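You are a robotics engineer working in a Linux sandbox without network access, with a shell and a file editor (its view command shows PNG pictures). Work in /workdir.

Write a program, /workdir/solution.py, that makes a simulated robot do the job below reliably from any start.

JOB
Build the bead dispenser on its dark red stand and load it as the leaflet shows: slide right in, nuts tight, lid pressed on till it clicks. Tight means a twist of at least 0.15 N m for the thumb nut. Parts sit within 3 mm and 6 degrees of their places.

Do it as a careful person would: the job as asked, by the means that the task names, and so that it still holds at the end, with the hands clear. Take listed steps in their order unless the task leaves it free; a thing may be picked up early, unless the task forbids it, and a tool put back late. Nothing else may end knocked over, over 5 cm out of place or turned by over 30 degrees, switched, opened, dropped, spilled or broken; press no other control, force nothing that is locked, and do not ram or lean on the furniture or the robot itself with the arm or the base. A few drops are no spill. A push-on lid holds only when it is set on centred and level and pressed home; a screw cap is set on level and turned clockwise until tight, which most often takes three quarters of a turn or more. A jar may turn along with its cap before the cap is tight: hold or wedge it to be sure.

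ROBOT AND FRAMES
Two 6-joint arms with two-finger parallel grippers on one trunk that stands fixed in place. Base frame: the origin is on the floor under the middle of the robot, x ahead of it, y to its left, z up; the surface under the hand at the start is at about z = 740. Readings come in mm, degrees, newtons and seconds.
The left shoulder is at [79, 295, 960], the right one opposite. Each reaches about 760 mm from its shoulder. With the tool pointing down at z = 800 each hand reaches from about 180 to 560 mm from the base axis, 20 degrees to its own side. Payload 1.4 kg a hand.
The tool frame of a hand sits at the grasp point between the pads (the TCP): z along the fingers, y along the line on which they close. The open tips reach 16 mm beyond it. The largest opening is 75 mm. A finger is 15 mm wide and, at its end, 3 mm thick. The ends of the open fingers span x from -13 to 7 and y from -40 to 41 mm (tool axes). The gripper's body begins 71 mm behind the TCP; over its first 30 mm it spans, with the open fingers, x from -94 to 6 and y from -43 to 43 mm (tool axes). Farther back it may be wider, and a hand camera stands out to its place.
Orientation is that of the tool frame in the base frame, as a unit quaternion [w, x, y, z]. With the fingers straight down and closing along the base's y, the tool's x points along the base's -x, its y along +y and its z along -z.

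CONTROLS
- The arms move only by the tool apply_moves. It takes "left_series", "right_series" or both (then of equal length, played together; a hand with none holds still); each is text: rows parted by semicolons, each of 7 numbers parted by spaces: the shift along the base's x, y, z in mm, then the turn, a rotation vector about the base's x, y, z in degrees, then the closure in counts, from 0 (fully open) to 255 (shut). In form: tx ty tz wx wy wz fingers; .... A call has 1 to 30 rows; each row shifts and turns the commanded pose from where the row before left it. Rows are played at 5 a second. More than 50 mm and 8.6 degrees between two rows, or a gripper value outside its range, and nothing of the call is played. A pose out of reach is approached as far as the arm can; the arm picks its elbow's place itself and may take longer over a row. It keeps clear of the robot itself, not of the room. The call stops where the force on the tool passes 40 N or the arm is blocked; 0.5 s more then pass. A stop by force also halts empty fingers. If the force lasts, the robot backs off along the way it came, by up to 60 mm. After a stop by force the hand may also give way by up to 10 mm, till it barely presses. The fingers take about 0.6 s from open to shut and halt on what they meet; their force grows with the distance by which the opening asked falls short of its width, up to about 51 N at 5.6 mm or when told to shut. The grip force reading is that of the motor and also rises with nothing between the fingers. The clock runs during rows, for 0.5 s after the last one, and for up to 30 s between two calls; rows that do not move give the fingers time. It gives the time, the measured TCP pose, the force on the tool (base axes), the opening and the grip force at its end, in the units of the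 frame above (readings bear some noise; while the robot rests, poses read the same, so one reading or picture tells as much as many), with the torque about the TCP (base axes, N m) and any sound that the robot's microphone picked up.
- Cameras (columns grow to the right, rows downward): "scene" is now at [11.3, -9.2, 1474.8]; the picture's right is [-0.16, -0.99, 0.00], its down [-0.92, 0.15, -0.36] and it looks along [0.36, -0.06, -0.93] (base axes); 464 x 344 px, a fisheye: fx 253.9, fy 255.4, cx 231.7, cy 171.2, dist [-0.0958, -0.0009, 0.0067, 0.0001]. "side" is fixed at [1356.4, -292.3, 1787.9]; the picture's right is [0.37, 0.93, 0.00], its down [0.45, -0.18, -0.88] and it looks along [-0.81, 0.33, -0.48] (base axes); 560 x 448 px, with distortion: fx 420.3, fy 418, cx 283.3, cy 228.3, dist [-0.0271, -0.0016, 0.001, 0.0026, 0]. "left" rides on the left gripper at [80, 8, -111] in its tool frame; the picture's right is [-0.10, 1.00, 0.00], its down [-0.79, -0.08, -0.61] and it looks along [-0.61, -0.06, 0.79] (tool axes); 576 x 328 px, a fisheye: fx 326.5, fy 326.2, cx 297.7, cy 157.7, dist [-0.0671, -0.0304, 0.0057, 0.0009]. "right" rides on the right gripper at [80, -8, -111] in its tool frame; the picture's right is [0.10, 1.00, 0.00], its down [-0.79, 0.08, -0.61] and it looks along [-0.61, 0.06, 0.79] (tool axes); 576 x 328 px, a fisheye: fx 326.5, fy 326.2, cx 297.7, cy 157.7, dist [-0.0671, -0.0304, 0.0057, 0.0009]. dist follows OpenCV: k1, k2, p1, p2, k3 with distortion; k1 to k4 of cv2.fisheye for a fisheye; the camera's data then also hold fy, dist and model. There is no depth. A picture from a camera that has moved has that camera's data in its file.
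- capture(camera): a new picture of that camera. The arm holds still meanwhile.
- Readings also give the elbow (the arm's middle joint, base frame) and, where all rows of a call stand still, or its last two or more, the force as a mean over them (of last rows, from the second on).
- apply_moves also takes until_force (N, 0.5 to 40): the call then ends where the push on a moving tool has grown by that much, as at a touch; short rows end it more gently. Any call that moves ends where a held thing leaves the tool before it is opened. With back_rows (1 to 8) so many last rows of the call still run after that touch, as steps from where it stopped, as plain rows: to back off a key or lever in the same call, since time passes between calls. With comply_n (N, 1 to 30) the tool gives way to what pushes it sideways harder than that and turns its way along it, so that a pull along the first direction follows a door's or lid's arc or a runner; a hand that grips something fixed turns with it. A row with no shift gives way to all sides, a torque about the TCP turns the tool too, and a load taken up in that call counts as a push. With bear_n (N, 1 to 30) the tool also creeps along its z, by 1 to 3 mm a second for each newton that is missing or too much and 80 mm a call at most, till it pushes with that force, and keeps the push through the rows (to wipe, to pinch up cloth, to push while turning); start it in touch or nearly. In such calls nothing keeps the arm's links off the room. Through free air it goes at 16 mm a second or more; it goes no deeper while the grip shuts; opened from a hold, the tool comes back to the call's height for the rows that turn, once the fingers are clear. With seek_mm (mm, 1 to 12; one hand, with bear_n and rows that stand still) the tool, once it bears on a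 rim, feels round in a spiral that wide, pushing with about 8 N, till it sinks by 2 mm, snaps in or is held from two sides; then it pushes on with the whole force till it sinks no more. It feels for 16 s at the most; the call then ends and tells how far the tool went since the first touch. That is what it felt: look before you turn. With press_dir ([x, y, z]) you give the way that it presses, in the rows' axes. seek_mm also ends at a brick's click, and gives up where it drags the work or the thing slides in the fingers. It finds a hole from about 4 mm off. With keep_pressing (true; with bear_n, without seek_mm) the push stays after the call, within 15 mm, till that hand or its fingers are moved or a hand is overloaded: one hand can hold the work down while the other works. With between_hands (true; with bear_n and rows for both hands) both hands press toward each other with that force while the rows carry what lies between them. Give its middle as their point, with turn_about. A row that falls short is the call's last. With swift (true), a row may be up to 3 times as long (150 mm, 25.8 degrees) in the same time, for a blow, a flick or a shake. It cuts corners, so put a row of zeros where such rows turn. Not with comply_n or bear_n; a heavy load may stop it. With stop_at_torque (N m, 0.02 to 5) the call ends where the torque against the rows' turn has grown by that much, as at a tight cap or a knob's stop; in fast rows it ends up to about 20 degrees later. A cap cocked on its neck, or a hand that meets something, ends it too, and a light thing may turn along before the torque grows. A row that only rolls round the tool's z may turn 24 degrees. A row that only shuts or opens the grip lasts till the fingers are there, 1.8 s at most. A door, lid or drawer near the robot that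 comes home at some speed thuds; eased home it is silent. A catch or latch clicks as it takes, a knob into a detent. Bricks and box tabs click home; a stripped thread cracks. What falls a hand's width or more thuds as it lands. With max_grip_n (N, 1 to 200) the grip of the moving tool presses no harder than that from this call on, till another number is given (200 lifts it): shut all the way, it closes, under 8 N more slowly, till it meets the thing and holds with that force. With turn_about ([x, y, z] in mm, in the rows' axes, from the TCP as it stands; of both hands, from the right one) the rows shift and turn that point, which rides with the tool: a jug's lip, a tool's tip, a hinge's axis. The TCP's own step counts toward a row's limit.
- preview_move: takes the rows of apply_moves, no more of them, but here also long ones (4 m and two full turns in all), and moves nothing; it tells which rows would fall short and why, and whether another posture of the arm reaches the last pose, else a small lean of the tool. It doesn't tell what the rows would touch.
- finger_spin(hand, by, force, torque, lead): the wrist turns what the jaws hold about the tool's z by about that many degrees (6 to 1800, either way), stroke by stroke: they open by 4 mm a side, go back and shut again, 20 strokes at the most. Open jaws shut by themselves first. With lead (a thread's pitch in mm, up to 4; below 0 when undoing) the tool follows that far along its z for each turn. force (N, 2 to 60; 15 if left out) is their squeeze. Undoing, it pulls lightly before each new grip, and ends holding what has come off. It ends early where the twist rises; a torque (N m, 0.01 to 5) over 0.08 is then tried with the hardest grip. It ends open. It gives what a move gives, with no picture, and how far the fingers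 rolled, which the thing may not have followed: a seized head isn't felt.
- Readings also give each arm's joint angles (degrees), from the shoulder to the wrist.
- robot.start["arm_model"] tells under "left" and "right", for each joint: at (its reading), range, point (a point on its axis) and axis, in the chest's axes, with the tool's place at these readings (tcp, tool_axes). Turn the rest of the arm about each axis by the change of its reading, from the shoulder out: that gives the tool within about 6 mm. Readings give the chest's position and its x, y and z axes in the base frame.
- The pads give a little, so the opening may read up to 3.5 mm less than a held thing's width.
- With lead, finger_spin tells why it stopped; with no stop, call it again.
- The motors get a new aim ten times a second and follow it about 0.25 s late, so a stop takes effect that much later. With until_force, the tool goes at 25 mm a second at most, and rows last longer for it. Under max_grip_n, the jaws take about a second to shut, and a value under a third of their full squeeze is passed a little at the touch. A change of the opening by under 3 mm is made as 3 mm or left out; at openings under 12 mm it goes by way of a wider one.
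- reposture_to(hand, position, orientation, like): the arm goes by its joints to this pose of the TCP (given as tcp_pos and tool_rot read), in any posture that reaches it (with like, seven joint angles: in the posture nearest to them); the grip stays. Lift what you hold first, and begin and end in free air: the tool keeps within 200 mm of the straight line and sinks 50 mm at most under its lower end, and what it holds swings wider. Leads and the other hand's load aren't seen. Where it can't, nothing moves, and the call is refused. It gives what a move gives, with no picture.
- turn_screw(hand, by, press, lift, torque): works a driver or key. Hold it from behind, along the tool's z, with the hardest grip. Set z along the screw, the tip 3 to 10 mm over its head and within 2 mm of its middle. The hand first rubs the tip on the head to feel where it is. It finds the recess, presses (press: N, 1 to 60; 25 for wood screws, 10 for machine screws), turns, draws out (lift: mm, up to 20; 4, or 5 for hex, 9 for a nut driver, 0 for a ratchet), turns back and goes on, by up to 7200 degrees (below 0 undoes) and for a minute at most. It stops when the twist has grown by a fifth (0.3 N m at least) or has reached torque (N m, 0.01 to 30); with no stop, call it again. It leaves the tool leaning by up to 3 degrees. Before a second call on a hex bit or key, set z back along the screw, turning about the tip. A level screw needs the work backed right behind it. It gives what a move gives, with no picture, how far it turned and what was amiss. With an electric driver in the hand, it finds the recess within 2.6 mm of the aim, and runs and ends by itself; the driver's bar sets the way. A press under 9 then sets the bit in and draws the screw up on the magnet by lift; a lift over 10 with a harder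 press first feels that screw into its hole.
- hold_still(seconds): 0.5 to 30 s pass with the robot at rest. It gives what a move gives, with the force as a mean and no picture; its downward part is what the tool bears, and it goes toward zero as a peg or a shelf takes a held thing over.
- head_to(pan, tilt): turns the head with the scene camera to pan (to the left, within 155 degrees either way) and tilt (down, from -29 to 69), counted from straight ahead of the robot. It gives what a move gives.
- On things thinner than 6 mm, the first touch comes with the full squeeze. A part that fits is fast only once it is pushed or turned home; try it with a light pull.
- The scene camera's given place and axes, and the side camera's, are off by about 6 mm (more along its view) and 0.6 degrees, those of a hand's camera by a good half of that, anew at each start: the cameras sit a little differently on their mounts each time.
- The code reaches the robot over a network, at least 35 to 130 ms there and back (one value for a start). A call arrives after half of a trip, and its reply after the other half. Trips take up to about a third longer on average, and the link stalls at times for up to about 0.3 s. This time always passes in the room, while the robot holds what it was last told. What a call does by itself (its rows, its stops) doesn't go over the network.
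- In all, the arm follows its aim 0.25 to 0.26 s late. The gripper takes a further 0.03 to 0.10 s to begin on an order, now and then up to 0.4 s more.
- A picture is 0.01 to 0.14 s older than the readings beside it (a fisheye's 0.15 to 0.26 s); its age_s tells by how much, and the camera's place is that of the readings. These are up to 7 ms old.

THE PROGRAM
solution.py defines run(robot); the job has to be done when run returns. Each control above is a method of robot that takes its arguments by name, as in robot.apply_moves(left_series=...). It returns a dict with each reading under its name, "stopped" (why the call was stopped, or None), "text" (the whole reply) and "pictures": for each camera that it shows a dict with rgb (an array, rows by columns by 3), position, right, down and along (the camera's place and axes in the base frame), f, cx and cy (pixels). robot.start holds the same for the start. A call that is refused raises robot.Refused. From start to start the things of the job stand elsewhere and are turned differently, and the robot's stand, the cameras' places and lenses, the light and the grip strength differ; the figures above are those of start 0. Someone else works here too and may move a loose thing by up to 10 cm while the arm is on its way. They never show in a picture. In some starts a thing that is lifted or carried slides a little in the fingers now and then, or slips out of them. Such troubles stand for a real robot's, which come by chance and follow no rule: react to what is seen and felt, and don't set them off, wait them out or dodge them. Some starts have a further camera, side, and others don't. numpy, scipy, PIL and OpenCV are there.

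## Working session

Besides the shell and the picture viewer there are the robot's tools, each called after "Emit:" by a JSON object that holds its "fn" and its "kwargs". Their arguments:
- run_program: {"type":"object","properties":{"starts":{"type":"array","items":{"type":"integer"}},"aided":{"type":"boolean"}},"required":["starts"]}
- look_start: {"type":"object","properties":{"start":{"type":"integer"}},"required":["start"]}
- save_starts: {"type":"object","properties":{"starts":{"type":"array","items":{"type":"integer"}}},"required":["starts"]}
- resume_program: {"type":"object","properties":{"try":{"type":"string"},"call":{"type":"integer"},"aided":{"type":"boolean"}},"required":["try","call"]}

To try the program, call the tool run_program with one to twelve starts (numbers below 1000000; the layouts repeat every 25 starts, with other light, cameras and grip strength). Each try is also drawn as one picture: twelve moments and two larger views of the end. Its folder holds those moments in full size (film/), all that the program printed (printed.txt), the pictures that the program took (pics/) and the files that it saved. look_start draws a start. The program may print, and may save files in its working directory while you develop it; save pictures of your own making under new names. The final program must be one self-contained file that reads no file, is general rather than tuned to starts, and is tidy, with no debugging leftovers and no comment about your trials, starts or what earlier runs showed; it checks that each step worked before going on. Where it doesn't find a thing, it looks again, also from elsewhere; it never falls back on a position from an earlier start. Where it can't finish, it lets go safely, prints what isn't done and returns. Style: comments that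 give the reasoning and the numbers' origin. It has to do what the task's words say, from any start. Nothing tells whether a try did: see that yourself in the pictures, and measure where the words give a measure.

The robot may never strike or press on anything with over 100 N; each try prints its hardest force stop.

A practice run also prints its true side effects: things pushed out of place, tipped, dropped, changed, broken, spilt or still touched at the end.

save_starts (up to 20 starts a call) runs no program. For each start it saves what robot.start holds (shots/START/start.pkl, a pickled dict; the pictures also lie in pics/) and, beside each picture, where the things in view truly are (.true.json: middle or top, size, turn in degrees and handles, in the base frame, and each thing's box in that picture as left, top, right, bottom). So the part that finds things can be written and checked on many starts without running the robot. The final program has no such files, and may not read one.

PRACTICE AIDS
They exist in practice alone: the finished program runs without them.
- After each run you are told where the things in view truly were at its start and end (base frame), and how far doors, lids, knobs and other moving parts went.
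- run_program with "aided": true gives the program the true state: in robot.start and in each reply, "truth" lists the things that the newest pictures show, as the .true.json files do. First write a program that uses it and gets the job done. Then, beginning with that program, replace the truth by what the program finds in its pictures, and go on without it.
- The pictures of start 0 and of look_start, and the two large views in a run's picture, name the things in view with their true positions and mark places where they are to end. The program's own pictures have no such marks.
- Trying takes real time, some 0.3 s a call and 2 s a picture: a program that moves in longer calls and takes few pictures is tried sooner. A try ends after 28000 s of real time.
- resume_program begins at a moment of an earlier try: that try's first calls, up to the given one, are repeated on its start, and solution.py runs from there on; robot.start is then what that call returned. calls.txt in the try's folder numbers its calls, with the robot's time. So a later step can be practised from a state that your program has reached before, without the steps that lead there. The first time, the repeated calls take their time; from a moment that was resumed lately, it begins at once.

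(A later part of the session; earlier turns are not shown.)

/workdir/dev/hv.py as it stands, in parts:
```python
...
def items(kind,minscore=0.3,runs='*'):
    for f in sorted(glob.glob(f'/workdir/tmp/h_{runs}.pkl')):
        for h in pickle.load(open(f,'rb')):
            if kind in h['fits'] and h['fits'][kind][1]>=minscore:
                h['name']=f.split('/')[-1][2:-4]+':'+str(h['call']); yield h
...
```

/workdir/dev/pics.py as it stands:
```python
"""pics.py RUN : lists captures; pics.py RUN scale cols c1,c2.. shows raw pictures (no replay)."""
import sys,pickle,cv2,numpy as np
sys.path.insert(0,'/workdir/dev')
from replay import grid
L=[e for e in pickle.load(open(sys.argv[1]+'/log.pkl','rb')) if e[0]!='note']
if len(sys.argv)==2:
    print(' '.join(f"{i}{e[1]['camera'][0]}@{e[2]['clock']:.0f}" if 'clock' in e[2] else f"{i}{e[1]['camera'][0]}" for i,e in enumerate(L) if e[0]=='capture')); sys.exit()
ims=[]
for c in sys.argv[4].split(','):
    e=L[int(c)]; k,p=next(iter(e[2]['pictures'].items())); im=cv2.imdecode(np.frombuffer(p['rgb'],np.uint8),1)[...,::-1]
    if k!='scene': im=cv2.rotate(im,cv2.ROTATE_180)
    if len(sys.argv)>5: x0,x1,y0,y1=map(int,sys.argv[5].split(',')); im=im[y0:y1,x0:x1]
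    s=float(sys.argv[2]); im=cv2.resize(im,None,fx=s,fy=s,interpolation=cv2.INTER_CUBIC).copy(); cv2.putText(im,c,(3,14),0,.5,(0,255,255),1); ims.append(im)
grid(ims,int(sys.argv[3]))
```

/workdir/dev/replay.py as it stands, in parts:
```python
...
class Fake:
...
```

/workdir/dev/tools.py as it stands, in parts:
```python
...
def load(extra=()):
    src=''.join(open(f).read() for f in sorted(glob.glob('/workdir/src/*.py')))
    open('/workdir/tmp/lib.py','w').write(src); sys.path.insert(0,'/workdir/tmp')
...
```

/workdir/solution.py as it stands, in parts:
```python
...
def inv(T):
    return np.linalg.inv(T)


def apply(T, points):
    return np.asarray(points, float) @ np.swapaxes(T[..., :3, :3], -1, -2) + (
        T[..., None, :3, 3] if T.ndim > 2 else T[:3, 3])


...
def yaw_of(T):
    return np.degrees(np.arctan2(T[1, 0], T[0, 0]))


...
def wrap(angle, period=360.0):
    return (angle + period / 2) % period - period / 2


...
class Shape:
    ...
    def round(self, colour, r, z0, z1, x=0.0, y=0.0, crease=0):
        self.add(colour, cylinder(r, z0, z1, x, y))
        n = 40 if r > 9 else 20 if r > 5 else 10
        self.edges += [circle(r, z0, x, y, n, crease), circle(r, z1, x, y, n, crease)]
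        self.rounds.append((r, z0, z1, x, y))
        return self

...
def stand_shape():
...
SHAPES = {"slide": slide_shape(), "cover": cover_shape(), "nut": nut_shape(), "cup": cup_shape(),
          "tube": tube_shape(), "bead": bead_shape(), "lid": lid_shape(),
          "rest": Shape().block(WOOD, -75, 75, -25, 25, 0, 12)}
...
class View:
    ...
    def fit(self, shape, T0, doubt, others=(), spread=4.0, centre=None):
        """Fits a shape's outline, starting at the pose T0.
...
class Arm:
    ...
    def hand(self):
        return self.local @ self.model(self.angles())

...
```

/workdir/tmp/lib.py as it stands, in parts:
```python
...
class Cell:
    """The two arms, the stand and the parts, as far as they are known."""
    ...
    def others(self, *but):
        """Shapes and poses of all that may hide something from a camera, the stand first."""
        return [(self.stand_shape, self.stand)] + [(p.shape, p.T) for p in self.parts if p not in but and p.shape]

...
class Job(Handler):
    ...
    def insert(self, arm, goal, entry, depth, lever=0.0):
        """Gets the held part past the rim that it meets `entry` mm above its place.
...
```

View /workdir/start0/pics/000_scene.png

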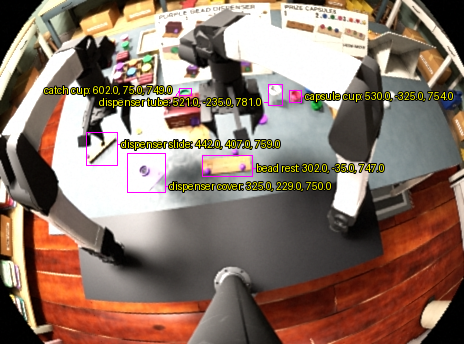

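```bash
cd /workdir; cat runs/013_start17/out.txt | cut -c1-200 | sed -n '150,260p'; ls runs/013_start17 runs/013_start17/film | head -40
```

```text
  left 0.89 48 [-0.1  -0.11  0.23  0.24 -0.39 -0.  ] TRUE [ 1.  -0.8  0.5] tilt 0
STEP tube 30.6
TAKE tube right 0.0 0 20 [ 323.12 -568.91  740.13]
  refit 0.57 0.71 124 [ 2.33 -1.34  0.24 -0.22  0.13  0.  ]
  refit 0.6 0.75 127 [-0.29 -0.05 -0.03 -0.1   0.    0.  ]
  refit 0.54 0.67 127 [-0.19 -0.6   0.19  0.04  0.01 -0.  ]
  closed 38.6 [ 0.02  0.5  -1.33]
   held 0.49 101 [-0.7  -2.18  0.89 -0.71  0.24  0.  ] anchor 0.0 0
   held 0.65 101 [-0.06  0.46 -0.07  0.32  0.07  0.  ] anchor 0.9 136
   held 0.69 101 [ 0.23 -0.08  0.02 -0.03 -0.17  0.  ] anchor 0.87 134
  line [-0.74 -0.66 10.64  0.16 -0.24  1.55] TRUE [ 1.5 -0.8 -1.1] tilt 0
   held 0.67 101 [ 0.22  0.07 -0.03  0.04 -0.16  0.  ] anchor 0.84 117
  line [ 1.3   1.81 -1.06  0.15 -0.13 -0.01] TRUE [ 1.8 -0.3 -0.8] tilt 0
   held 0.65 101 [-0.2  -0.37  0.03 -0.26  0.14 -0.  ] anchor 0.83 120
  line [ 0.79  0.15 -0.64 -0.2   0.07 -0.07] TRUE [ 1.6  0.4 -0.3] tilt 0
   held 0.7 101 [-0.05  0.1  -0.01  0.08  0.04  0.  ] anchor 0.86 119
  line [ 1.4   0.48  0.99  0.14 -0.02 -0.12] TRUE [ 1.9  0.  -0.7] tilt 0
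   held 0.61 79 [ 0.39  0.74 -0.08  0.52 -0.3  -0.  ] anchor 0.8 123
  peck 0 0 False in by 6.0 [-0.77 -0.75  1.24 -0.11  0.08  0.17] [-1.4, 0.6, 0.5] TRUE [ 1.3 -0.4 -0.7] tilt 0
  left 0.73 98 [ 0.52  0.08 -0.17  0.46 -0.55 -0.  ] TRUE [ 1.8 -0.4  0.5] tilt 0
STEP bead 1 30.6
TAKE bead right 1.0 0 0 [ 228.57 -372.31  739.72]
LAG [  0.35   2.34 -36.52  -0.26  -0.1   -1.55]
  refit 1.0 1.0 36 [ 4.84 -1.61  1.    0.    0.01  0.  ]
  refit 1.0 1.0 36 [ 0.26  0.47 -0.22 -0.    0.    0.  ]
  refit 1.0 1.0 36 [-0.06  0.11  0.18 -0.   -0.    0.  ]
  closed 0.0 [-3.54 -0.78 68.77]
Looking again for the bead: the fingers didn't close on it
LAG [  8.34   0.74 -73.29  -0.17   0.47  -1.51]
TAKE bead right 1.0 0 175 [ 160.16 -510.35  739.83]
  refit 0.83 0.83 22 [-1.42 -0.33  2.06  0.   -0.    0.  ]
  refit 0.31 0.31 25 [ 0.34 -1.32 -3.62  0.   -0.   -0.  ]
  refit 0.46 0.46 29 [ 0.02 -1.27 -3.02  0.01 -0.01  0.  ]
  closed 0.0 [29.35 57.17 41.56]
Looking again for the bead: the fingers didn't close on it
LAG [-40.74 -60.94  -4.09   1.56   2.94  37.31]
TAKE bead right 1.0 0 50 [ 229.22 -372.06  739.8 ]
  refit 1.0 1.0 36 [ 5.33 -2.16 -2.12  0.    0.01 -0.  ]
  refit 1.0 1.0 36 [-0.13  0.24 -2.74 -0.   -0.   -0.  ]
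  refit 1.0 1.0 36 [-0.02 -0.33 -0.61  0.   -0.   -0.  ]
  refit 0.95 0.95 36 [ 0.18  0.61  0.78 -0.    0.    0.  ]
  closed 18.6 [-1.27 -0.99 -1.26]
   held 1.0 19 [ 0.09 -0.93  0.61 -0.   -0.    0.  ] anchor 0.78 74
   held 1.0 19 [ 0.02  0.01 -0.02 -0.   -0.    0.  ] anchor 0.84 132
   held 1.0 19 [-0.05 -0.04  0.02 -0.    0.    0.  ] anchor 0.87 126
  line [ 0.42  1.24 11.85  0.35  0.29  0.12] TRUE [ 1.2 -0.5  1.3] tilt 1
   held 0.94 19 [ 0.11 -0.01 -0.02 -0.   -0.    0.  ] anchor 0.88 126
  line [ 1.65  1.23 -0.8  -0.09  0.   -0.04] TRUE [ 1.1 -0.4  1.6] tilt 1
   held 0.94 19 [ 0.02 -0.01 -0.01 -0.    0.   -0.  ] anchor 0.85 127
  line [ 2.05  0.94  0.09 -0.14 -0.15  0.15] TRUE [ 1.7 -0.6  1.5] tilt 1
   held 0.93 19 [-0.03  0.   -0.01 -0.    0.   -0.  ] anchor 0.85 126
  line [ 2.04  0.91  1.5   0.06 -0.25  0.07] TRUE [ 0.4 -0.6  1.9] tilt 1
STEP bead 2 30.6
TAKE bead right 4.0 0 155 [ 161.69 -511.41  739.84]
  refit 0.98 0.98 36 [-3.3  -2.69  2.44  0.   -0.    0.  ]
  refit 0.83 0.83 36 [-0.51 -0.36  0.07  0.   -0.    0.  ]
  refit 0.84 0.84 36 [-0.1  -0.2  -0.24  0.   -0.    0.  ]
  closed 18.6 [ 0.43 -0.67  0.23]
   held 1.0 19 [-0.13 -0.04 -0.1   0.   -0.   -0.  ] anchor 0.0 0
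   held 1.0 19 [-0.01  0.06 -0.04 -0.    0.   -0.  ] anchor 0.88 132
   held 0.97 19 [ 0.   -0.06  0.03 -0.    0.   -0.  ] anchor 0.9 140
  line [-0.37  2.45 11.62  0.25  0.36 -0.03] TRUE [ 0.9 -0.5  1. ] tilt 1
   held 0.92 19 [ 0.05 -0.01 -0.01 -0.    0.   -0.  ] anchor 0.86 123
  line [ 1.41  1.95 -0.27  0.18  0.14 -0.13] TRUE [ 1.4 -0.3  1.1] tilt 1
   held 0.94 19 [-0.02  0.02 -0.02 -0.    0.   -0.  ] anchor 0.85 132
  line [ 1.    0.95 -1.3  -0.03 -0.01  0.16] TRUE [ 1.7 -0.7  1.1] tilt 1
   held 0.95 19 [-0.04 -0.    0.   -0.    0.   -0.  ] anchor 0.85 130
  line [ 0.16  0.55 -0.8  -0.04  0.08  0.03] TRUE [ 1.2 -1.   1.6] tilt 1
STEP bead 3 30.6
TAKE bead right 4.9 25 135 [ 303.13 -408.28  740.33]
  refit 0.99 0.99 36 [-2.34 -7.08 11.2   0.01 -0.    0.  ]
  refit 0.99 0.99 36 [ 0.07 -0.06 11.31  0.    0.    0.  ]
  refit 0.99 0.99 36 [ 0.02  0.78 10.89 -0.    0.    0.  ]
  refit 0.05 0.05 25 [ 0.    0.01 -0.09 -0.   -0.   -0.  ]
  refit 0.09 0.09 25 [ 0.04  0.01 -0.06 -0.   -0.   -0.  ]
  closed 0.0 [ 0.49 -0.6  38.3 ]
Looking again for the bead: the fingers didn't close on it
LAG [ -0.85   0.28 -44.82   0.39  -0.12  -0.3 ]
TAKE bead right 5.9 30 110 [ 305.21 -421.49  740.4 ]
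LAG [ 4.   -1.77  1.33  0.41 -3.39 -1.95]
  refit 0.9 0.9 36 [-2.85  6.82 10.45 -0.01 -0.    0.  ]
LAG [ 5.05 -0.33  2.35  0.64 -4.58 -3.  ]
  refit 0.96 0.96 36 [-1.62 -0.83 11.84  0.   -0.    0.  ]
LAG [ 5.19 -0.57  3.    0.56 -5.66 -3.31]
  refit 0.98 0.98 36 [ 0.17 -0.58 11.35  0.    0.    0.  ]
  refit 0.1 0.1 25 [ 0.   -0.08 -0.09  0.   -0.    0.  ]
  refit 0.06 0.06 25 [-0.01 -0.05 -0.03  0.   -0.   -0.  ]
  closed 0.0 [-4.6   0.21 37.05]
Looking again for the bead: the fingers didn't close on it
LAG [ 11.18   0.73 -43.35  -3.49  -8.36  -9.17]
TAKE bead right 8.8 30 90 [ 305.07 -421.45  740.34]
  refit 0.97 0.97 36 [-2.42  6.26 10.95 -0.01 -0.    0.  ]
  refit 0.99 0.99 36 [-0.79  0.25 11.11 -0.   -0.    0.  ]
  refit 0.96 0.96 36 [-0.34 -0.49 11.41  0.   -0.    0.  ]
  refit 0.09 0.06 26 [ 0.02  0.03 -0.01 -0.    0.   -0.  ]
  refit 0.07 0.03 26 [-0.03 -0.12 -0.05  0.   -0.    0.  ]
  closed 18.9 [-0.67  1.76  7.51]
   WIDE 0.05 0.81 [ 2.95 -2.84 11.86 -0.   -0.   -0.  ]
   held 0.81 20 [ 2.95 -2.84 11.86 -0.   -0.   -0.  ] anchor 0.97 95
   held 1.0 20 [-0.04  0.04 -0.   -0.    0.   -0.  ] anchor 0.79 137
   held 1.0 20 [ 0.02  0.01  0.01 -0.    0.   -0.  ] anchor 0.75 164
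  line [-0.63  2.19 13.1   0.4   0.09  0.38] TRUE [ 2.7  0.9 -1.5] tilt 31
   held 0.9 20 [-0.01 -0.02  0.02 -0.    0.   -0.  ] anchor 0.87 147
  line [ 2.59  0.48  0.33 -0.09 -0.21 -0.14] TRUE [ 2.4  0.8 -1.3] tilt 31
   held 0.94 20 [ 0.03  0.    0.   -0.    0.   -0.  ] anchor 0.84 148
  line [ 1.4   1.34 -0.16 -0.04 -0.08 -0.09] TRUE [ 2.6  0.8 -0.8] tilt 31
   held 0.95 20 [ 0.    0.01  0.   -0.    0.   -0.  ] anchor 0.81 151
  line [ 1.51  1.42 -0.04 -0.07 -0.08 -0.08] TRUE [ 1.8  0.1 -0.6] tilt 31
STEP lid 30.6
TAKE lid right 1.6 0 20 [ 275.06 -505.3   741.15]
  refit 0.76 0.76 90 [ 0.82 -2.45 -0.59 -0.04 -0.02 -0.  ]
runs/013_start17:
calls.txt
film
film.png
log.pkl
out.txt
pics
printed.txt
solution.py

runs/013_start17/film:
00_0s.png
01_36s.png
02_88s.png
03_132s.png
04_189s.png
05_273s.png
06_346s.png
07_482s.png
08_666s.png
09_823s.png
10_961s.png
11_1111s.png
```

```bash
cd /workdir; grep -l seek_mm runs/*/solution.py; python3 - <<'E'
import pickle,glob
for f in sorted(glob.glob('runs/*/log.pkl')):
    try: L=[e for e in pickle.load(open(f,'rb')) if e[0]!='note']
    except Exception as ex: print(f,ex); continue
    for i,e in enumerate(L):
        if e[0]=='apply_moves' and ('seek_mm' in e[1] or 'bear_n' in e[1]):
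            r=e[2]
            x=[l for l in r['text'].split('\n') if not l.startswith(('left','right','chest','head','clock','stops so far','picture'))] if not isinstance(r,tuple) else r
            print(f[5:16],i,{k:v for k,v in e[1].items() if 'series' not in k},str(x)[:300])
E
```

```text
runs/011_start12/solution.py
runs/011_start14/solution.py
runs/011_start17/solution.py
runs/012_start0/solution.py
runs/012_start14/solution.py
runs/012_start2/solution.py
runs/012_start3/solution.py
runs/012_start4/solution.py
runs/012_start5/solution.py
runs/012_start8/solution.py
runs/012_start9/solution.py
runs/005_start1/log.pkl 0
011_start12 128 {'bear_n': 10, 'seek_mm': 5, 'press_dir': [0, 0, -1]} ['the left tool went since the first touch: [0.7, -0.3, -2.5]']
011_start12 263 {'bear_n': 10, 'seek_mm': 5, 'press_dir': [0, 0, -1]} ['the left tool went since the first touch: [0.4, -0.8, -4.1]']
011_start12 457 {'bear_n': 12, 'seek_mm': 5, 'press_dir': [0, 0, -1]} ['the left tool went since the first touch: [-3.3, -1.9, 0.2]']
011_start12 600 {'bear_n': 30, 'seek_mm': 5, 'press_dir': [0, 0, -1]} ['the left tool went since the first touch: [-2.2, 1.0, -5.8]', 'heard: snap', 'stopped in row 3 (left hand): it sank and bears again, or is held from two sides; the commanded pose is now the measured one']
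011_start14 123 {'bear_n': 10, 'seek_mm': 5, 'press_dir': [0, 0, -1]} ['the left tool went since the first touch: [0.8, -0.5, -2.5]']
011_start14 265 {'bear_n': 10, 'seek_mm': 5, 'press_dir': [0, 0, -1]} ['the left tool went since the first touch: [0.8, -0.6, -0.1]']
011_start14 358 {'bear_n': 12, 'seek_mm': 5, 'press_dir': [0, 0, -1]} ['the left tool went since the first touch: [0.9, -4.5, 0.3]']
011_start14 477 {'bear_n': 30, 'seek_mm': 5, 'press_dir': [0, 0, -1]} ['the right tool went since the first touch: [5.8, 3.9, -2.4]', 'heard: snap', 'stopped in row 3 (right hand): it sank and bears again, or is held from two sides; the commanded pose is now the measured one']
011_start17 103 {'bear_n': 10, 'seek_mm': 5, 'press_dir': [0, 0, -1]} ['the right tool went since the first touch: [0.7, -0.8, 0.3]']
011_start17 152 {'bear_n': 10, 'seek_mm': 5, 'press_dir': [0, 0, -1]} ['the right tool went since the first touch: [-0.6, -1.6, 0.4]']
011_start17 325 {'bear_n': 12, 'seek_mm': 5, 'press_dir': [0, 0, -1]} ['the right tool went since the first touch: [-0.3, -5.0, -0.3]']
011_start17 441 {'bear_n': 30, 'seek_mm': 5, 'press_dir': [0, 0, -1]} ['the right tool went since the first touch: [-2.1, 1.1, -6.0]']
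```

```bash
cd /workdir; grep -h -E "peck|STEP|TAKE" runs/013_start{12,14,3,5}/out.txt | cut -c1-170
```

```text
STEP slide 99.5
TAKE slide left 2.1 0 175 [360.14 362.49 740.2 ]
  peck 0 0 False in by 6.6 [ 0.31 -0.82  0.65 -0.05 -0.16  0.12] [2.1, -1.4, 0.7] TRUE [ 0.2 -0.  -0.5] tilt 1
STEP cover 144.2
TAKE cover left 0.2 0 0 [554.2  379.84 740.67]
  peck 0 0 False in by 4.6 [ 0.94 -0.54  2.72 -0.13 -0.27  0.05] [-0.6, -0.1, 1.8] TRUE [0.8 1.1 0.4] tilt 1
STEP nut 1 195.3
TAKE nut left 7.5 20 150 [507.95 256.46 739.62]
  peck 0 0 False in by 3.7 [ 2.21 -0.57  3.4  -0.24 -0.54  0.02] [-2.3, 0.8, -0.3] TRUE [ 2.1  2.5 -1.7] tilt 2
STEP nut 2 488.7
TAKE nut left 2.8 0 0 [343.69 171.81 739.92]
  peck 0 0 False in by 5.7 [ 1.56 -0.79  2.27 -0.49 -1.07 -0.16] [-4.5, 1.3, -0.6] TRUE [ 2.6  0.7 -0.7] tilt 0
STEP catch cup 797.1
TAKE cup right 7.3 30 95 [ 591.39 -104.91  739.06]
STEP tube 802.0
TAKE tube left 9.2 45 75 [612.59  -2.17 740.13]
  peck 0 0 False in by 1.9 [-0.21  0.02  3.75 -0.16 -0.18 -0.29] [-0.2, -0.1, 2.5] TRUE [1.8 1.6 0.4] tilt 2
  peck 0 0 True in by 5.7 [-0.06  1.27  0.81  0.23  0.06 -0.07] [3.9, -1.9, -0.5] TRUE [ 1.7  1.2 -0.4] tilt 2
STEP bead 1 920.4
TAKE bead left 3.4 0 115 [363.99 -63.86 739.91]
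STEP bead 2 966.0
TAKE bead right 6.3 0 95 [ 405.68 -106.11  740.45]
STEP bead 3 971.7
TAKE bead right 13.6 40 185 [516.52  43.32 739.9 ]
STEP lid 971.7
TAKE lid left 9.7 25 50 [539.99  11.62 740.18]
STEP slide 96.8
TAKE slide left 5.3 25 30 [282.17 342.83 741.33]
TAKE slide left 5.3 25 30 [359.61 391.47 739.75]
TAKE slide left 5.3 25 30 [393.57 413.35 740.78]
  peck 0 0 False in by 7.1 [-0.25  0.15  1.71 -0.31 -0.16  0.16] [0.0, 0.3, 0.5] TRUE [ 0.5  0.1 -0. ] tilt 1
STEP cover 189.1
TAKE cover left 3.7 15 50 [546.08 235.58 737.85]
  peck 0 0 False in by 5.8 [-0.49  0.06  1.7  -0.04 -0.26  0.17] [3.5, -2.4, 0.4] TRUE [ 0.7 -0.3  0.5] tilt 0
STEP nut 1 237.1
TAKE nut left 8.1 25 60 [322.53 131.81 740.43]
  peck 0 0 False in by 5.0 [ 0.4  -0.32  3.3  -0.22 -0.03  0.01] [0.8, 0.1, 6.3] TRUE [ 0.8  0.7 -0. ] tilt 0
STEP nut 2 520.1
TAKE nut left 2.8 0 140 [324.08 219.67 739.82]
  peck 0 0 False in by 1.3 [-0.44 -0.61  5.25 -0.18 -0.22  0.1 ] [1.9, 1.1, 10.5] TRUE [-1.8  0.6 -1.3] tilt 2
  peck 0 0 True in by 1.2 [ 0.08 -0.29  6.94 -0.43 -0.28  0.04] [4.7, -0.5, 12.4] TRUE [-1.4  0.5 -1.2] tilt 2
  peck 0 0 False in by 1.3 [-0.99 -0.63  6.09 -0.09  0.04 -0.04] [3.8, -0.9, 11.4] TRUE [-1.8  0.7 -1.3] tilt 2
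  peck 0 0 True in by 1.2 [-0.95 -0.49  6.95 -0.46 -0.15 -0.05] [4.4, -0.8, 13.2] TRUE [-1.4  0.5 -1.2] tilt 2
  peck 1 0 False in by 1.3 [-0.87 -0.59  6.   -0.17 -0.08  0.02] [4.7, -0.7, 9.7] TRUE [-1.5  0.8 -1.3] tilt 2
  peck 1 0 True in by 1.1 [-0.94 -0.5   7.33 -0.45  0.16  0.15] [3.9, 0.3, 11.8] TRUE [-1.1  0.6 -1.1] tilt 2
  peck -1 0 False in by 1.1 [ 0.39 -0.13  4.99  0.03 -0.09 -0.18] [1.8, -1.7, 5.0] TRUE [-1.   0.3 -2.1] tilt 2
  peck -1 0 True in by 1.1 [ 1.5  -0.67  6.87 -0.62 -0.31  0.03] [4.3, -1.0, 9.5] TRUE [-0.9  1.1 -2.1] tilt 2
  peck 0 1 False in by 6.0 [ 0.92  0.73  2.03  0.1  -0.44 -0.04] [0.8, 0.2, 4.6] TRUE [-1.2  0.8 -1. ] tilt 0
STEP catch cup 879.4
TAKE cup left 15.9 50 5 [598.    24.96 739.68]
STEP tube 932.1
TAKE tube left 8.6 40 25 [ 323.93 -259.95  740.83]
  peck 0 0 False in by 4.4 [-1.28  0.74  2.08  0.24 -0.07 -0.26] [0.0, 0.0, 1.1] TRUE [-1.2 -0.3  0.9] tilt 1
STEP bead 1 968.6
TAKE bead right 6.4 0 185 [ 532.63 -302.23  739.72]
STEP bead 2 975.7
TAKE bead right 8.2 0 355 [ 516.22 -158.28  750.47]
STEP bead 3 975.7
TAKE bead right 9.0 0 225 [ 511.41 -108.35  750.66]
STEP lid 975.7
TAKE lid right 11.2 45 125 [ 593.17 -112.37  739.78]
STEP slide 101.6
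TAKE slide left 7.5 0 0 [397.53 284.21 740.26]
TAKE slide right 7.5 35 145 [343.37  91.58 740.  ]
  peck 0 0 False in by 1.4 [-0.4   0.02  4.62  0.12 -0.07  0.04] [1.0, 0.6, 1.0] 
  peck 0 0 True in by 6.0 [ 0.56  0.09  1.54  0.23 -0.49 -0.05] [6.5, 1.8, -0.1] 
STEP cover 148.7
TAKE cover left 6.1 30 240 [621.3  185.3  739.16]
  peck 0 0 False in by 5.1 [-0.67  0.13  1.15  0.02  0.15 -0.02] [1.5, -0.5, 0.8] 
STEP nut 1 242.5
TAKE nut left 10.6 40 60 [521.98 222.74 739.42]
  peck 0 0 False in by 0.3 [ 0.48 -0.39  5.98 -0.37 -0.61 -0.11] [1.3, -0.4, 6.5] 
  peck 0 0 True in by 0.9 [-0.36 -1.29  6.76 -0.36 -0.39 -0.31] [0.5, -1.8, 8.7] 
  peck 0 0 False in by 0.7 [ 0.52 -0.43  5.13 -0.2  -0.32  0.05] [2.5, -1.7, 7.1] 
  peck 0 0 True in by 5.0 [ 0.73 -0.5   4.41 -0.11 -0.23 -0.19] [3.3, -1.5, 4.7] 
STEP slide 87.0
TAKE slide left 0.3 0 105 [378.32 197.95 742.81]
TAKE slide right 0.3 0 220 [332.75 133.18 740.  ]
  peck 0 0 False in by 4.0 [ 0.4   0.16  2.75  0.04 -0.16  0.09] [3.3, 2.4, 1.2] 
STEP cover 136.4
TAKE cover left 6.1 30 235 [570.07 178.89 737.53]
  peck 0 0 False in by 4.1 [-0.3   0.05  2.71  0.03 -0.05  0.09] [0.3, -0.8, 0.7] 
STEP nut 1 213.3
TAKE nut right 8.7 30 140 [463.8  122.03 739.49]
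  peck 0 0 False in by -1.1 [ 0.63 -0.04  6.61  0.11 -0.29 -0.21] [-4.6, -2.1, 7.5] 
  peck 0 0 True in by -1.3 [ 1.3   0.69  8.49  0.56 -0.67 -0.19] [0.8, -0.1, 10.4] 
  peck 0 0 False in by -1.2 [ 0.08  0.24  6.79  0.23 -0.12  0.07] [1.1, 0.0, 11.3] 
  peck 0 0 True in by -1.3 [ 0.88  1.17  8.48  0.66 -0.01  0.14] [-0.9, -1.1, 13.1] 
  peck 1 0 False in by 3.8 [-0.29 -0.63  2.97 -0.24  0.1  -0.08] [-1.4, -0.4, 2.5] 
STEP nut 2 221.7
TAKE nut left 11.5 45 30 [616.28  77.02 739.75]
  peck 0 0 False in by -1.4 [ 3.5  -4.03  8.42 -0.77 -1.13 -0.12] [-1.1, 1.3, 5.4] 
  peck 0 0 True in by 3.4 [ 6.13 -4.12  5.95 -0.9  -1.23 -0.08] [6.2, -4.1, -0.8] 
TAKE nut left 7.6 25 50 [497.41  10.27 837.8 ]
```

```bash
cd /workdir; cat dev/zoom.py; python3 dev/pics.py runs/013_start14 | cut -c1-1800; grep -n -A60 "STEP nut 2" runs/013_start14/out.txt | grep -E "line|peck|anchor" | cut -c1-150 | head -24
```

```text
"""zoom.py RUN scale cols calls x0,x1,y0,y1 : overlay crops (rotated picture coordinates)."""
import sys; sys.path.insert(0,'/workdir/dev')
from replay import *
calls=[int(c) for c in sys.argv[4].split(',')]
m,rec,f=replay(sys.argv[1],upto=max(calls)+1); s=float(sys.argv[2]); x0,x1,y0,y1=[int(int(v)*s) for v in sys.argv[5].split(',')]
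grid([overlay(m,rec[c],c,s)[y0:y1,x0:x1] for c in calls],int(sys.argv[3]))
4s 6l 8l 10l 13r 15r 17r 21l 23l 26r 29l 32r 34r 37l 39l 41l 43l 46l 49l 52l 54l 56l 58l 62l 65l 68l 70l 72l 74l 77l 80l 82l 84l 91l 99l 101l 103l 109l 111l 113l 115l 119l 122l 124l 126l 134l 139l 147l 156l 160l 162l 164l 168l 171l 173l 175l 179l 181l 185l 187l 189l 191l 279l 281l 284l 287l 289l 291l 296l 301l 303l 309l 312l 314l 320l 322l 324l 328l 331l 333l 337l 340l 342l 345l 348l 350l 354l 359l 361l 364l 366l 371l 375l 379l 384l 388l 390l 392l 394l 482l 484l 489l 492l 495l 497l 499l 504l 512l 518l 525l 527l 531l 536l 538l 540l 542l 544l 547l 550l 552l 554l 562l 565l 567l 571l 574r 576r 578r 583r 586r 588r 590r 596r 600r 604r 606r 610r 613r 615r 617r 621r 625r 627r 630r 633r 635r 637r 644r 648r 652r 654r 656r 659r 661r 663r 670r 672r 674r 685r 693r 696r 698r 700r 703l 706r 709l 711l 714r 717l 720r 722r 725l 728r 731l 733l 735l 738r 741l 744r 746r 749l 751l 753l 756r 758r 761l 764r
101-   held 0.55 50 [ 0.32  0.15  0.31 -0.53  0.47 -0.  ] anchor 0.85 118
102-   held 0.53 50 [-0.06 -0.14 -0.02 -0.53  0.37  0.  ] anchor 0.68 175
103-   held 0.57 50 [-0.03 -0.03 -0.   -0.17  0.18  0.  ] anchor 0.67 182
104-  line [-0.3   1.21  7.22 -0.38  0.76 -0.02] TRUE [-0.8  0.8 -0.8] tilt 1
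105-   held 0.58 50 [ 0.02 -0.03  0.01 -0.07  0.17 -0.  ] anchor 0.69 177
106-  line [ 0.44 -0.84 -1.88 -0.35  0.12 -0.18] TRUE [-1.7  0.5 -0.9] tilt 2
107-   held 0.58 50 [-0.02  0.01 -0.   -0.05  0.05  0.  ] anchor 0.72 178
108-  line [ 0.21 -1.51 -0.62 -0.31  0.08 -0.04] TRUE [-1.   0.2 -1.6] tilt 2
109-   held 0.58 50 [-0.01 -0.01 -0.   -0.04  0.08 -0.  ] anchor 0.72 177
110-  line [ 0.2  -1.46  0.24 -0.38  0.19 -0.08] TRUE [-1.1  0.2 -1.8] tilt 2
111-   held 0.6 50 [-0.02 -0.   -0.01 -0.11 -0.05  0.  ] anchor 0.72 177
112-  peck 0 0 False in by 1.3 [-0.44 -0.61  5.25 -0.18 -0.22  0.1 ] [1.9, 1.1, 10.5] TRUE [-1.8  0.6 -1.3] tilt 2
113-   held 0.58 50 [ 0.01 -0.01  0.   -0.09 -0.07  0.  ] anchor 0.73 176
114-  peck 0 0 True in by 1.2 [ 0.08 -0.29  6.94 -0.43 -0.28  0.04] [4.7, -0.5, 12.4] TRUE [-1.4  0.5 -1.2] tilt 2
115-   held 0.58 50 [ 0.03 -0.01 -0.    0.12 -0.03  0.  ] anchor 0.71 175
116-  line [ 0.6  -0.94  0.85 -0.52 -0.03  0.24] TRUE [-1.6  0.6 -1.2] tilt 2
117-   held 0.58 50 [-0.01  0.01 -0.    0.02  0.03  0.  ] anchor 0.71 176
118-  line [ 0.73 -1.   -0.95  0.08  0.1  -0.08] TRUE [-1.5  0.7 -0.9] tilt 2
119-   held 0.58 50 [ 0.01 -0.   -0.    0.03 -0.01  0.  ] anchor 0.71 176
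120-  line [ 0.79 -1.07 -0.99  0.12  0.09 -0.1 ] TRUE [-1.4  0.8 -1. ] tilt 2
121-   held 0.58 50 [ 0.   -0.01 -0.   -0.01  0.    0.  ] anchor 0.71 176
122-  line [ 0.83 -1.13 -1.02  0.11  0.07 -0.1 ] TRUE [-1.4  0.8 -1. ] tilt 2
123-   held 0.6 50 [-0.01  0.01  0.01 -0.18 -0.06  0.  ] anchor 0.72 184
124-  peck 0 0 False in by 1.3 [-0.99 -0.63  6.09 -0.09  0.04 -0.04] [3.8, -0.9, 11.4] TRUE [-1.8  0.7 -1.3] tilt 2
```

```bash
cd /workdir; time python3 dev/zoom.py runs/013_start14 3 2 303,309,312,314 140,420,60,300
```

```text
log ends
real	0m22.096s
user	0m21.635s
sys	0m0.384s
```

View /workdir/tmp/m.png

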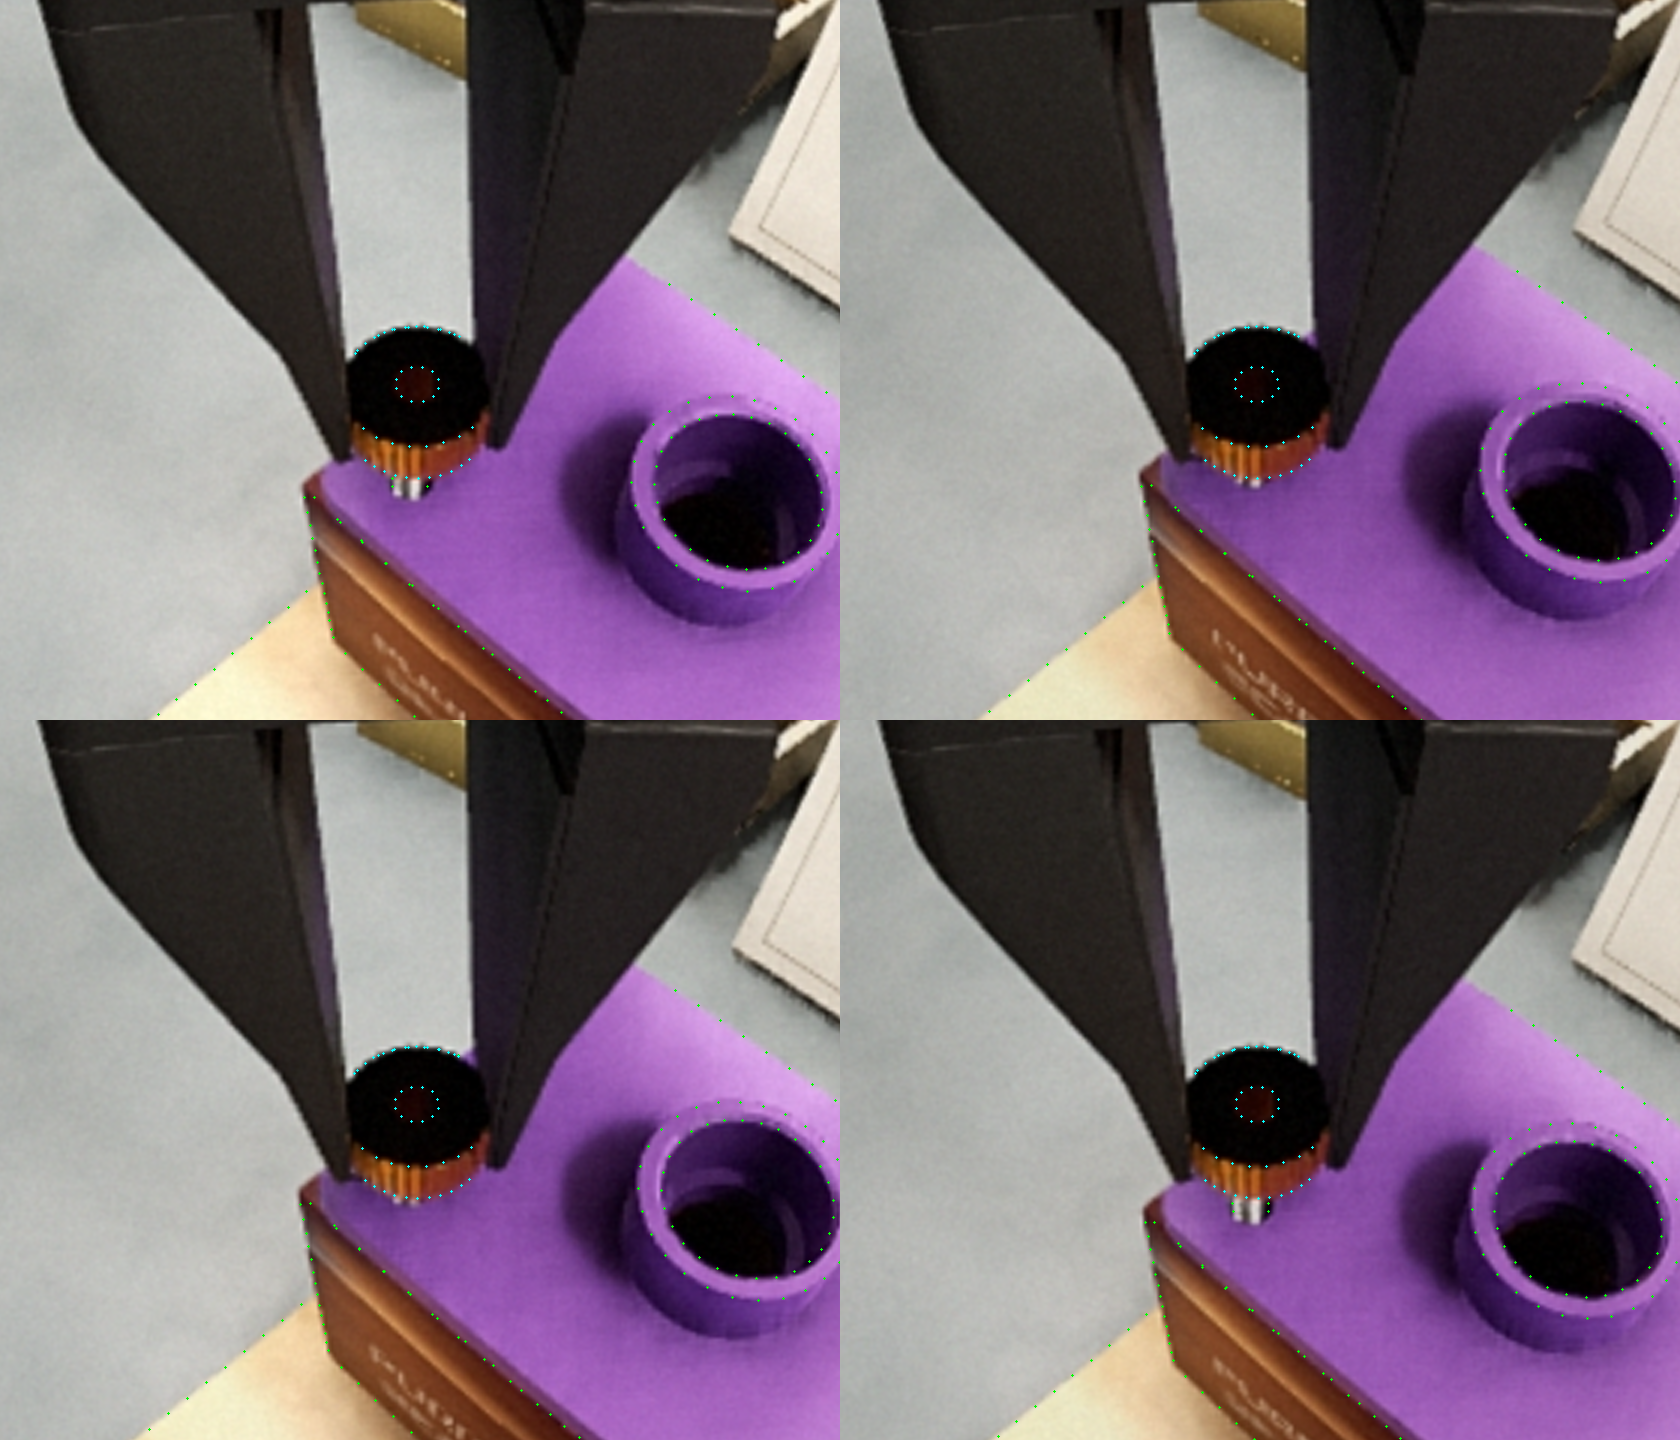

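```bash
cd /workdir; cat > tmp/t5.py <<'E'
import sys; sys.path.insert(0,'/workdir/dev')
from replay import *
run=sys.argv[1]; upto=int(sys.argv[2])
m=types.ModuleType('sol'); exec(compile(open(run+'/solution.py').read(),'sol','exec'),m.__dict__)
fake=Fake(pickle.load(open(run+'/log.pkl','rb'))); fake.L=fake.L[:upto+1]
m.time=types.SimpleNamespace(sleep=lambda t:0,process_time=lambda:0)
look=m.Cell.look; out=sys.stdout; bare=m.stand_shape(); REC=[]
def l2(s,arm,learn=False):
    v=look(s,arm,learn)
    c=[p for p in s.parts if p.kind=='cover' and p.done]
    if c and not any(p.kind=='tube' and p.done for p in s.parts):
        sl=[p for p in s.parts if p.kind=='slide'][0]
        oth=s.others()[1:]+[(m.SHAPES['slide'],sl.T)]
        f=v.fit(bare,s.stand,[2,2,2,.5,.5,.5],oth+[(m.SHAPES['cover'],c[0].T)],3,v.hand[:3,3])
        D=f.T@m.inv(s.stand)
        g=v.fit(m.SHAPES['cover'],D@c[0].T,[1,1,.1,.1,.1,1],oth+[(bare,f.T)],3)
        rel=m.inv(f.T)@g.T
        st=[m.apply(m.inv(s.stand)@f.T,[*p,98])-[*p,98] for p in m.STUDS]
        print(fake.i,arm.side[0],learn,'stand',round(f.score,2),f.count,'cover',round(g.score,2),g.count,'off',rel[:2,3],round(m.wrap(m.yaw_of(rel),180),2),'studs',*st,file=out)
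    return v
m.Cell.look=l2; os.chdir('/tmp')
try:
    with contextlib.redirect_stdout(io.StringIO()): m.run(fake)
except End as e: print(e)
E
(python3 tmp/t5.py runs/013_start14 555 > tmp/a.txt &  python3 tmp/t5.py runs/013_start17 460 > tmp/b.txt; wait); awk 'NR%2==1' tmp/a.txt; echo; awk 'NR%2==1' tmp/b.txt
```

```text
171 l False stand 0.97 31 cover 0.0 0 off [ 0. -0.] 0.0 studs [ 0.01  0.07 -0.12] [ 0.05  0.02 -0.11]
175 l False stand 0.56 15 cover 0.7 73 off [0.4  0.36] 0.28 studs [ 0.14  0.47 -0.71] [ 0.16  0.44 -0.73]
181 l False stand 0.0 0 cover 0.73 89 off [0.05 0.03] 0.33 studs [-0.  0.  0.] [0. 0. 0.]
187 l True stand 0.0 0 cover 0.64 66 off [ 0.02 -0.  ] 0.03 studs [-0.  0.  0.] [0. 0. 0.]
191 l False stand 0.92 10 cover 0.54 98 off [-0.04 -0.1 ] 0.27 studs [ 0.05 -0.01  0.07] [0.04 0.01 0.09]
289 l True stand 0.5 49 cover 0.78 96 off [0.3  0.69] -0.26 studs [-0.24 -0.65 -0.05] [-0.22 -0.68 -0.17]
296 l False stand 0.62 52 cover 0.74 92 off [0.16 0.16] 0.17 studs [-0.13  0.04 -0.08] [-0.07 -0.06  0.03]
303 l False stand 0.62 53 cover 0.75 92 off [-0.18  0.16] 0.22 studs [ 0.22 -0.05 -0.1 ] [ 0.23 -0.05  0.17]
312 l False stand 0.64 50 cover 0.72 92 off [0.27 0.1 ] 0.12 studs [-0.26  0.06 -0.06] [-0.24  0.04 -0.11]
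320 l False stand 0.61 53 cover 0.74 92 off [-0.16  0.11] 0.14 studs [ 0.19 -0.03  0.04] [ 0.21 -0.07  0.26]
324 l False stand 0.61 53 cover 0.75 92 off [-0.18  0.07] 0.09 studs [ 0.21  0.02 -0.05] [ 0.26 -0.05  0.22]
331 l False stand 0.63 51 cover 0.78 95 off [0.31 0.11] 0.1 studs [-0.27  0.04 -0.09] [-0.26  0.02 -0.14]
337 l False stand 0.62 52 cover 0.79 94 off [0.1 0.1] 0.13 studs [-0.03 -0.03 -0.  ] [-0.04 -0.02  0.05]
342 l False stand 0.62 51 cover 0.81 94 off [0.26 0.09] 0.06 studs [-0.22  0.02 -0.01] [-0.21  0.01 -0.05]
348 l False stand 0.67 51 cover 0.78 95 off [0.42 0.18] 0.12 studs [-0.33  0.09 -0.38] [-0.37  0.14 -0.42]
354 l False stand 0.59 54 cover 0.73 92 off [-0.17  0.12] 0.16 studs [ 0.19 -0.03 -0.06] [ 0.19 -0.03  0.14]
361 l False stand 0.55 52 cover 0.79 92 off [-0.19  0.06] 0.09 studs [ 0.22 -0.   -0.11] [ 0.23 -0.02  0.13]
366 l False stand 0.63 54 cover 0.74 91 off [-0.26  0.05] 0.09 studs [ 0.28 -0.06  0.19] [ 0.35 -0.17  0.51]
375 l False stand 0.61 52 cover 0.74 94 off [-0.02  0.15] 0.16 studs [ 0.06 -0.05 -0.06] [ 0.06 -0.04  0.07]
384 l False stand 0.63 49 cover 0.75 92 off [0.17 0.13] 0.12 studs [-0.13  0.02 -0.05] [-0.14  0.04 -0.05]
390 l True stand 0.88 111 cover 0.86 63 off [0.16 0.25] 0.36 studs [ 0.04  0.03 -0.42] [-0.03  0.14 -0.44]
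394 l False stand 0.88 108 cover 0.85 57 off [0.09 0.24] 0.4 studs [ 0.08 -0.   -0.42] [-0.03  0.17 -0.41]
495 l True stand 0.96 91 cover 1.0 19 off [-0.  -0.1] -0.09 studs [-0.06  0.05 -0.03] [-0.02 -0.01 -0.01]
499 l False stand 0.89 73 cover 0.98 55 off [ 1.19 -0.07] 0.18 studs [-0.41 -0.2  -0.25] [-0.49 -0.07 -0.2 ]
512 l False stand 0.88 73 cover 1.0 55 off [0.86 0.09] 0.21 studs [-0.44 -0.11 -0.08] [-0.53  0.04 -0.19]
525 l False stand 0.84 49 cover 0.0 0 off [ 0. -0.] 0.0 studs [ 0.05 -0.14  0.09] [ 0.01 -0.08  0.01]
531 l False stand 0.89 47 cover 0.0 0 off [0. 0.] 0.0 studs [ 0.02 -0.07  0.06] [-0.01 -0.02  0.01]
550 l False stand 0.0 0 cover 0.0 0 off [ 0. -0.] 0.0 studs [-0.  0.  0.] [0. 0. 0.]
554 l False stand 0.0 0 cover 0.7 18 off [ 0.15 -0.06] 0.43 studs [-0.  0.  0.] [0. 0. 0.]

124 r False stand 0.85 81 cover 0.85 48 off [-0.16 -0.02] -0.18 studs [ 0.13  0.12 -0.01] [0.11 0.14 0.18]
128 r False stand 0.64 83 cover 0.71 57 off [-0.77  0.17] -0.12 studs [-0.46 -0.61 -1.47] [-0.4  -0.7  -1.34]
140 r False stand 0.7 68 cover 0.93 52 off [-0.78  0.27] -0.27 studs [-0.45 -0.66 -0.98] [-0.29 -0.93 -1.32]
150 r False stand 0.71 65 cover 0.94 48 off [-0.78  0.29] -0.32 studs [-0.34 -0.69 -1.11] [-0.19 -0.93 -1.27]
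155 r False stand 0.69 74 cover 0.93 51 off [-0.98  0.12] -0.36 studs [-0.29 -0.45 -0.83] [-0.08 -0.79 -1.16]
161 r False stand 0.71 68 cover 0.94 49 off [-0.9   0.18] -0.34 studs [-0.45 -0.65 -1.16] [-0.26 -0.95 -1.53]
167 r True stand 0.0 0 cover 0.83 88 off [-0.08  0.05] 0.2 studs [0. 0. 0.] [0. 0. 0.]
171 r False stand 0.0 0 cover 0.84 91 off [-0.05  0.05] 0.21 studs [0. 0. 0.] [0. 0. 0.]
269 r True stand 0.85 124 cover 0.76 66 off [-0.44  0.27] 0.03 studs [ 0.14  0.21 -0.42] [ 0.28 -0.02 -0.18]
279 r False stand 0.94 109 cover 0.85 39 off [-0.26  0.16] -0.19 studs [ 0.11  0.15 -0.29] [ 0.24 -0.06 -0.13]
293 r False stand 0.91 112 cover 0.83 42 off [-0.31  0.19] -0.21 studs [-0.05  0.13 -0.24] [ 0.09 -0.08 -0.25]
299 r False stand 0.91 104 cover 0.83 61 off [-0.3   0.24] -0.06 studs [ 0.23  0.23 -0.54] [ 0.4  -0.05 -0.27]
303 r False stand 0.77 102 cover 0.85 78 off [-0.31  0.21] -0.16 studs [ 0.18  0.3  -0.69] [ 0.34  0.05 -0.41]
401 r False stand 0.0 0 cover 1.0 15 off [-0.14  0.01] -0.01 studs [0. 0. 0.] [0. 0. 0.]
406 r False stand 0.99 26 cover 0.68 90 off [-0.61  0.1 ] -0.14 studs [ 0.4  -0.17 -0.57] [ 0.38 -0.15 -0.26]
419 r False stand 0.99 34 cover 0.66 84 off [-0.49  0.08] -0.21 studs [ 0.15 -0.12 -0.39] [ 0.16 -0.12 -0.17]
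424 r False stand 0.92 32 cover 0.63 59 off [-0.41  0.05] -0.4 studs [-0.    0.03 -0.34] [ 0.13 -0.18 -0.13]
435 r False stand 0.95 34 cover 0.63 58 off [-0.78  0.07] -0.23 studs [ 0.24 -0.14 -0.67] [ 0.28 -0.2  -0.26]
452 r False stand 0.0 0 cover 0.0 0 off [-0. -0.] 0.0 studs [0. 0. 0.] [0. 0. 0.]
456 r False stand 0.81 30 cover 0.89 74 off [-0.36  0.12] 0.01 studs [ 0.35 -0.08 -0.33] [ 0.33 -0.06 -0.27]
```

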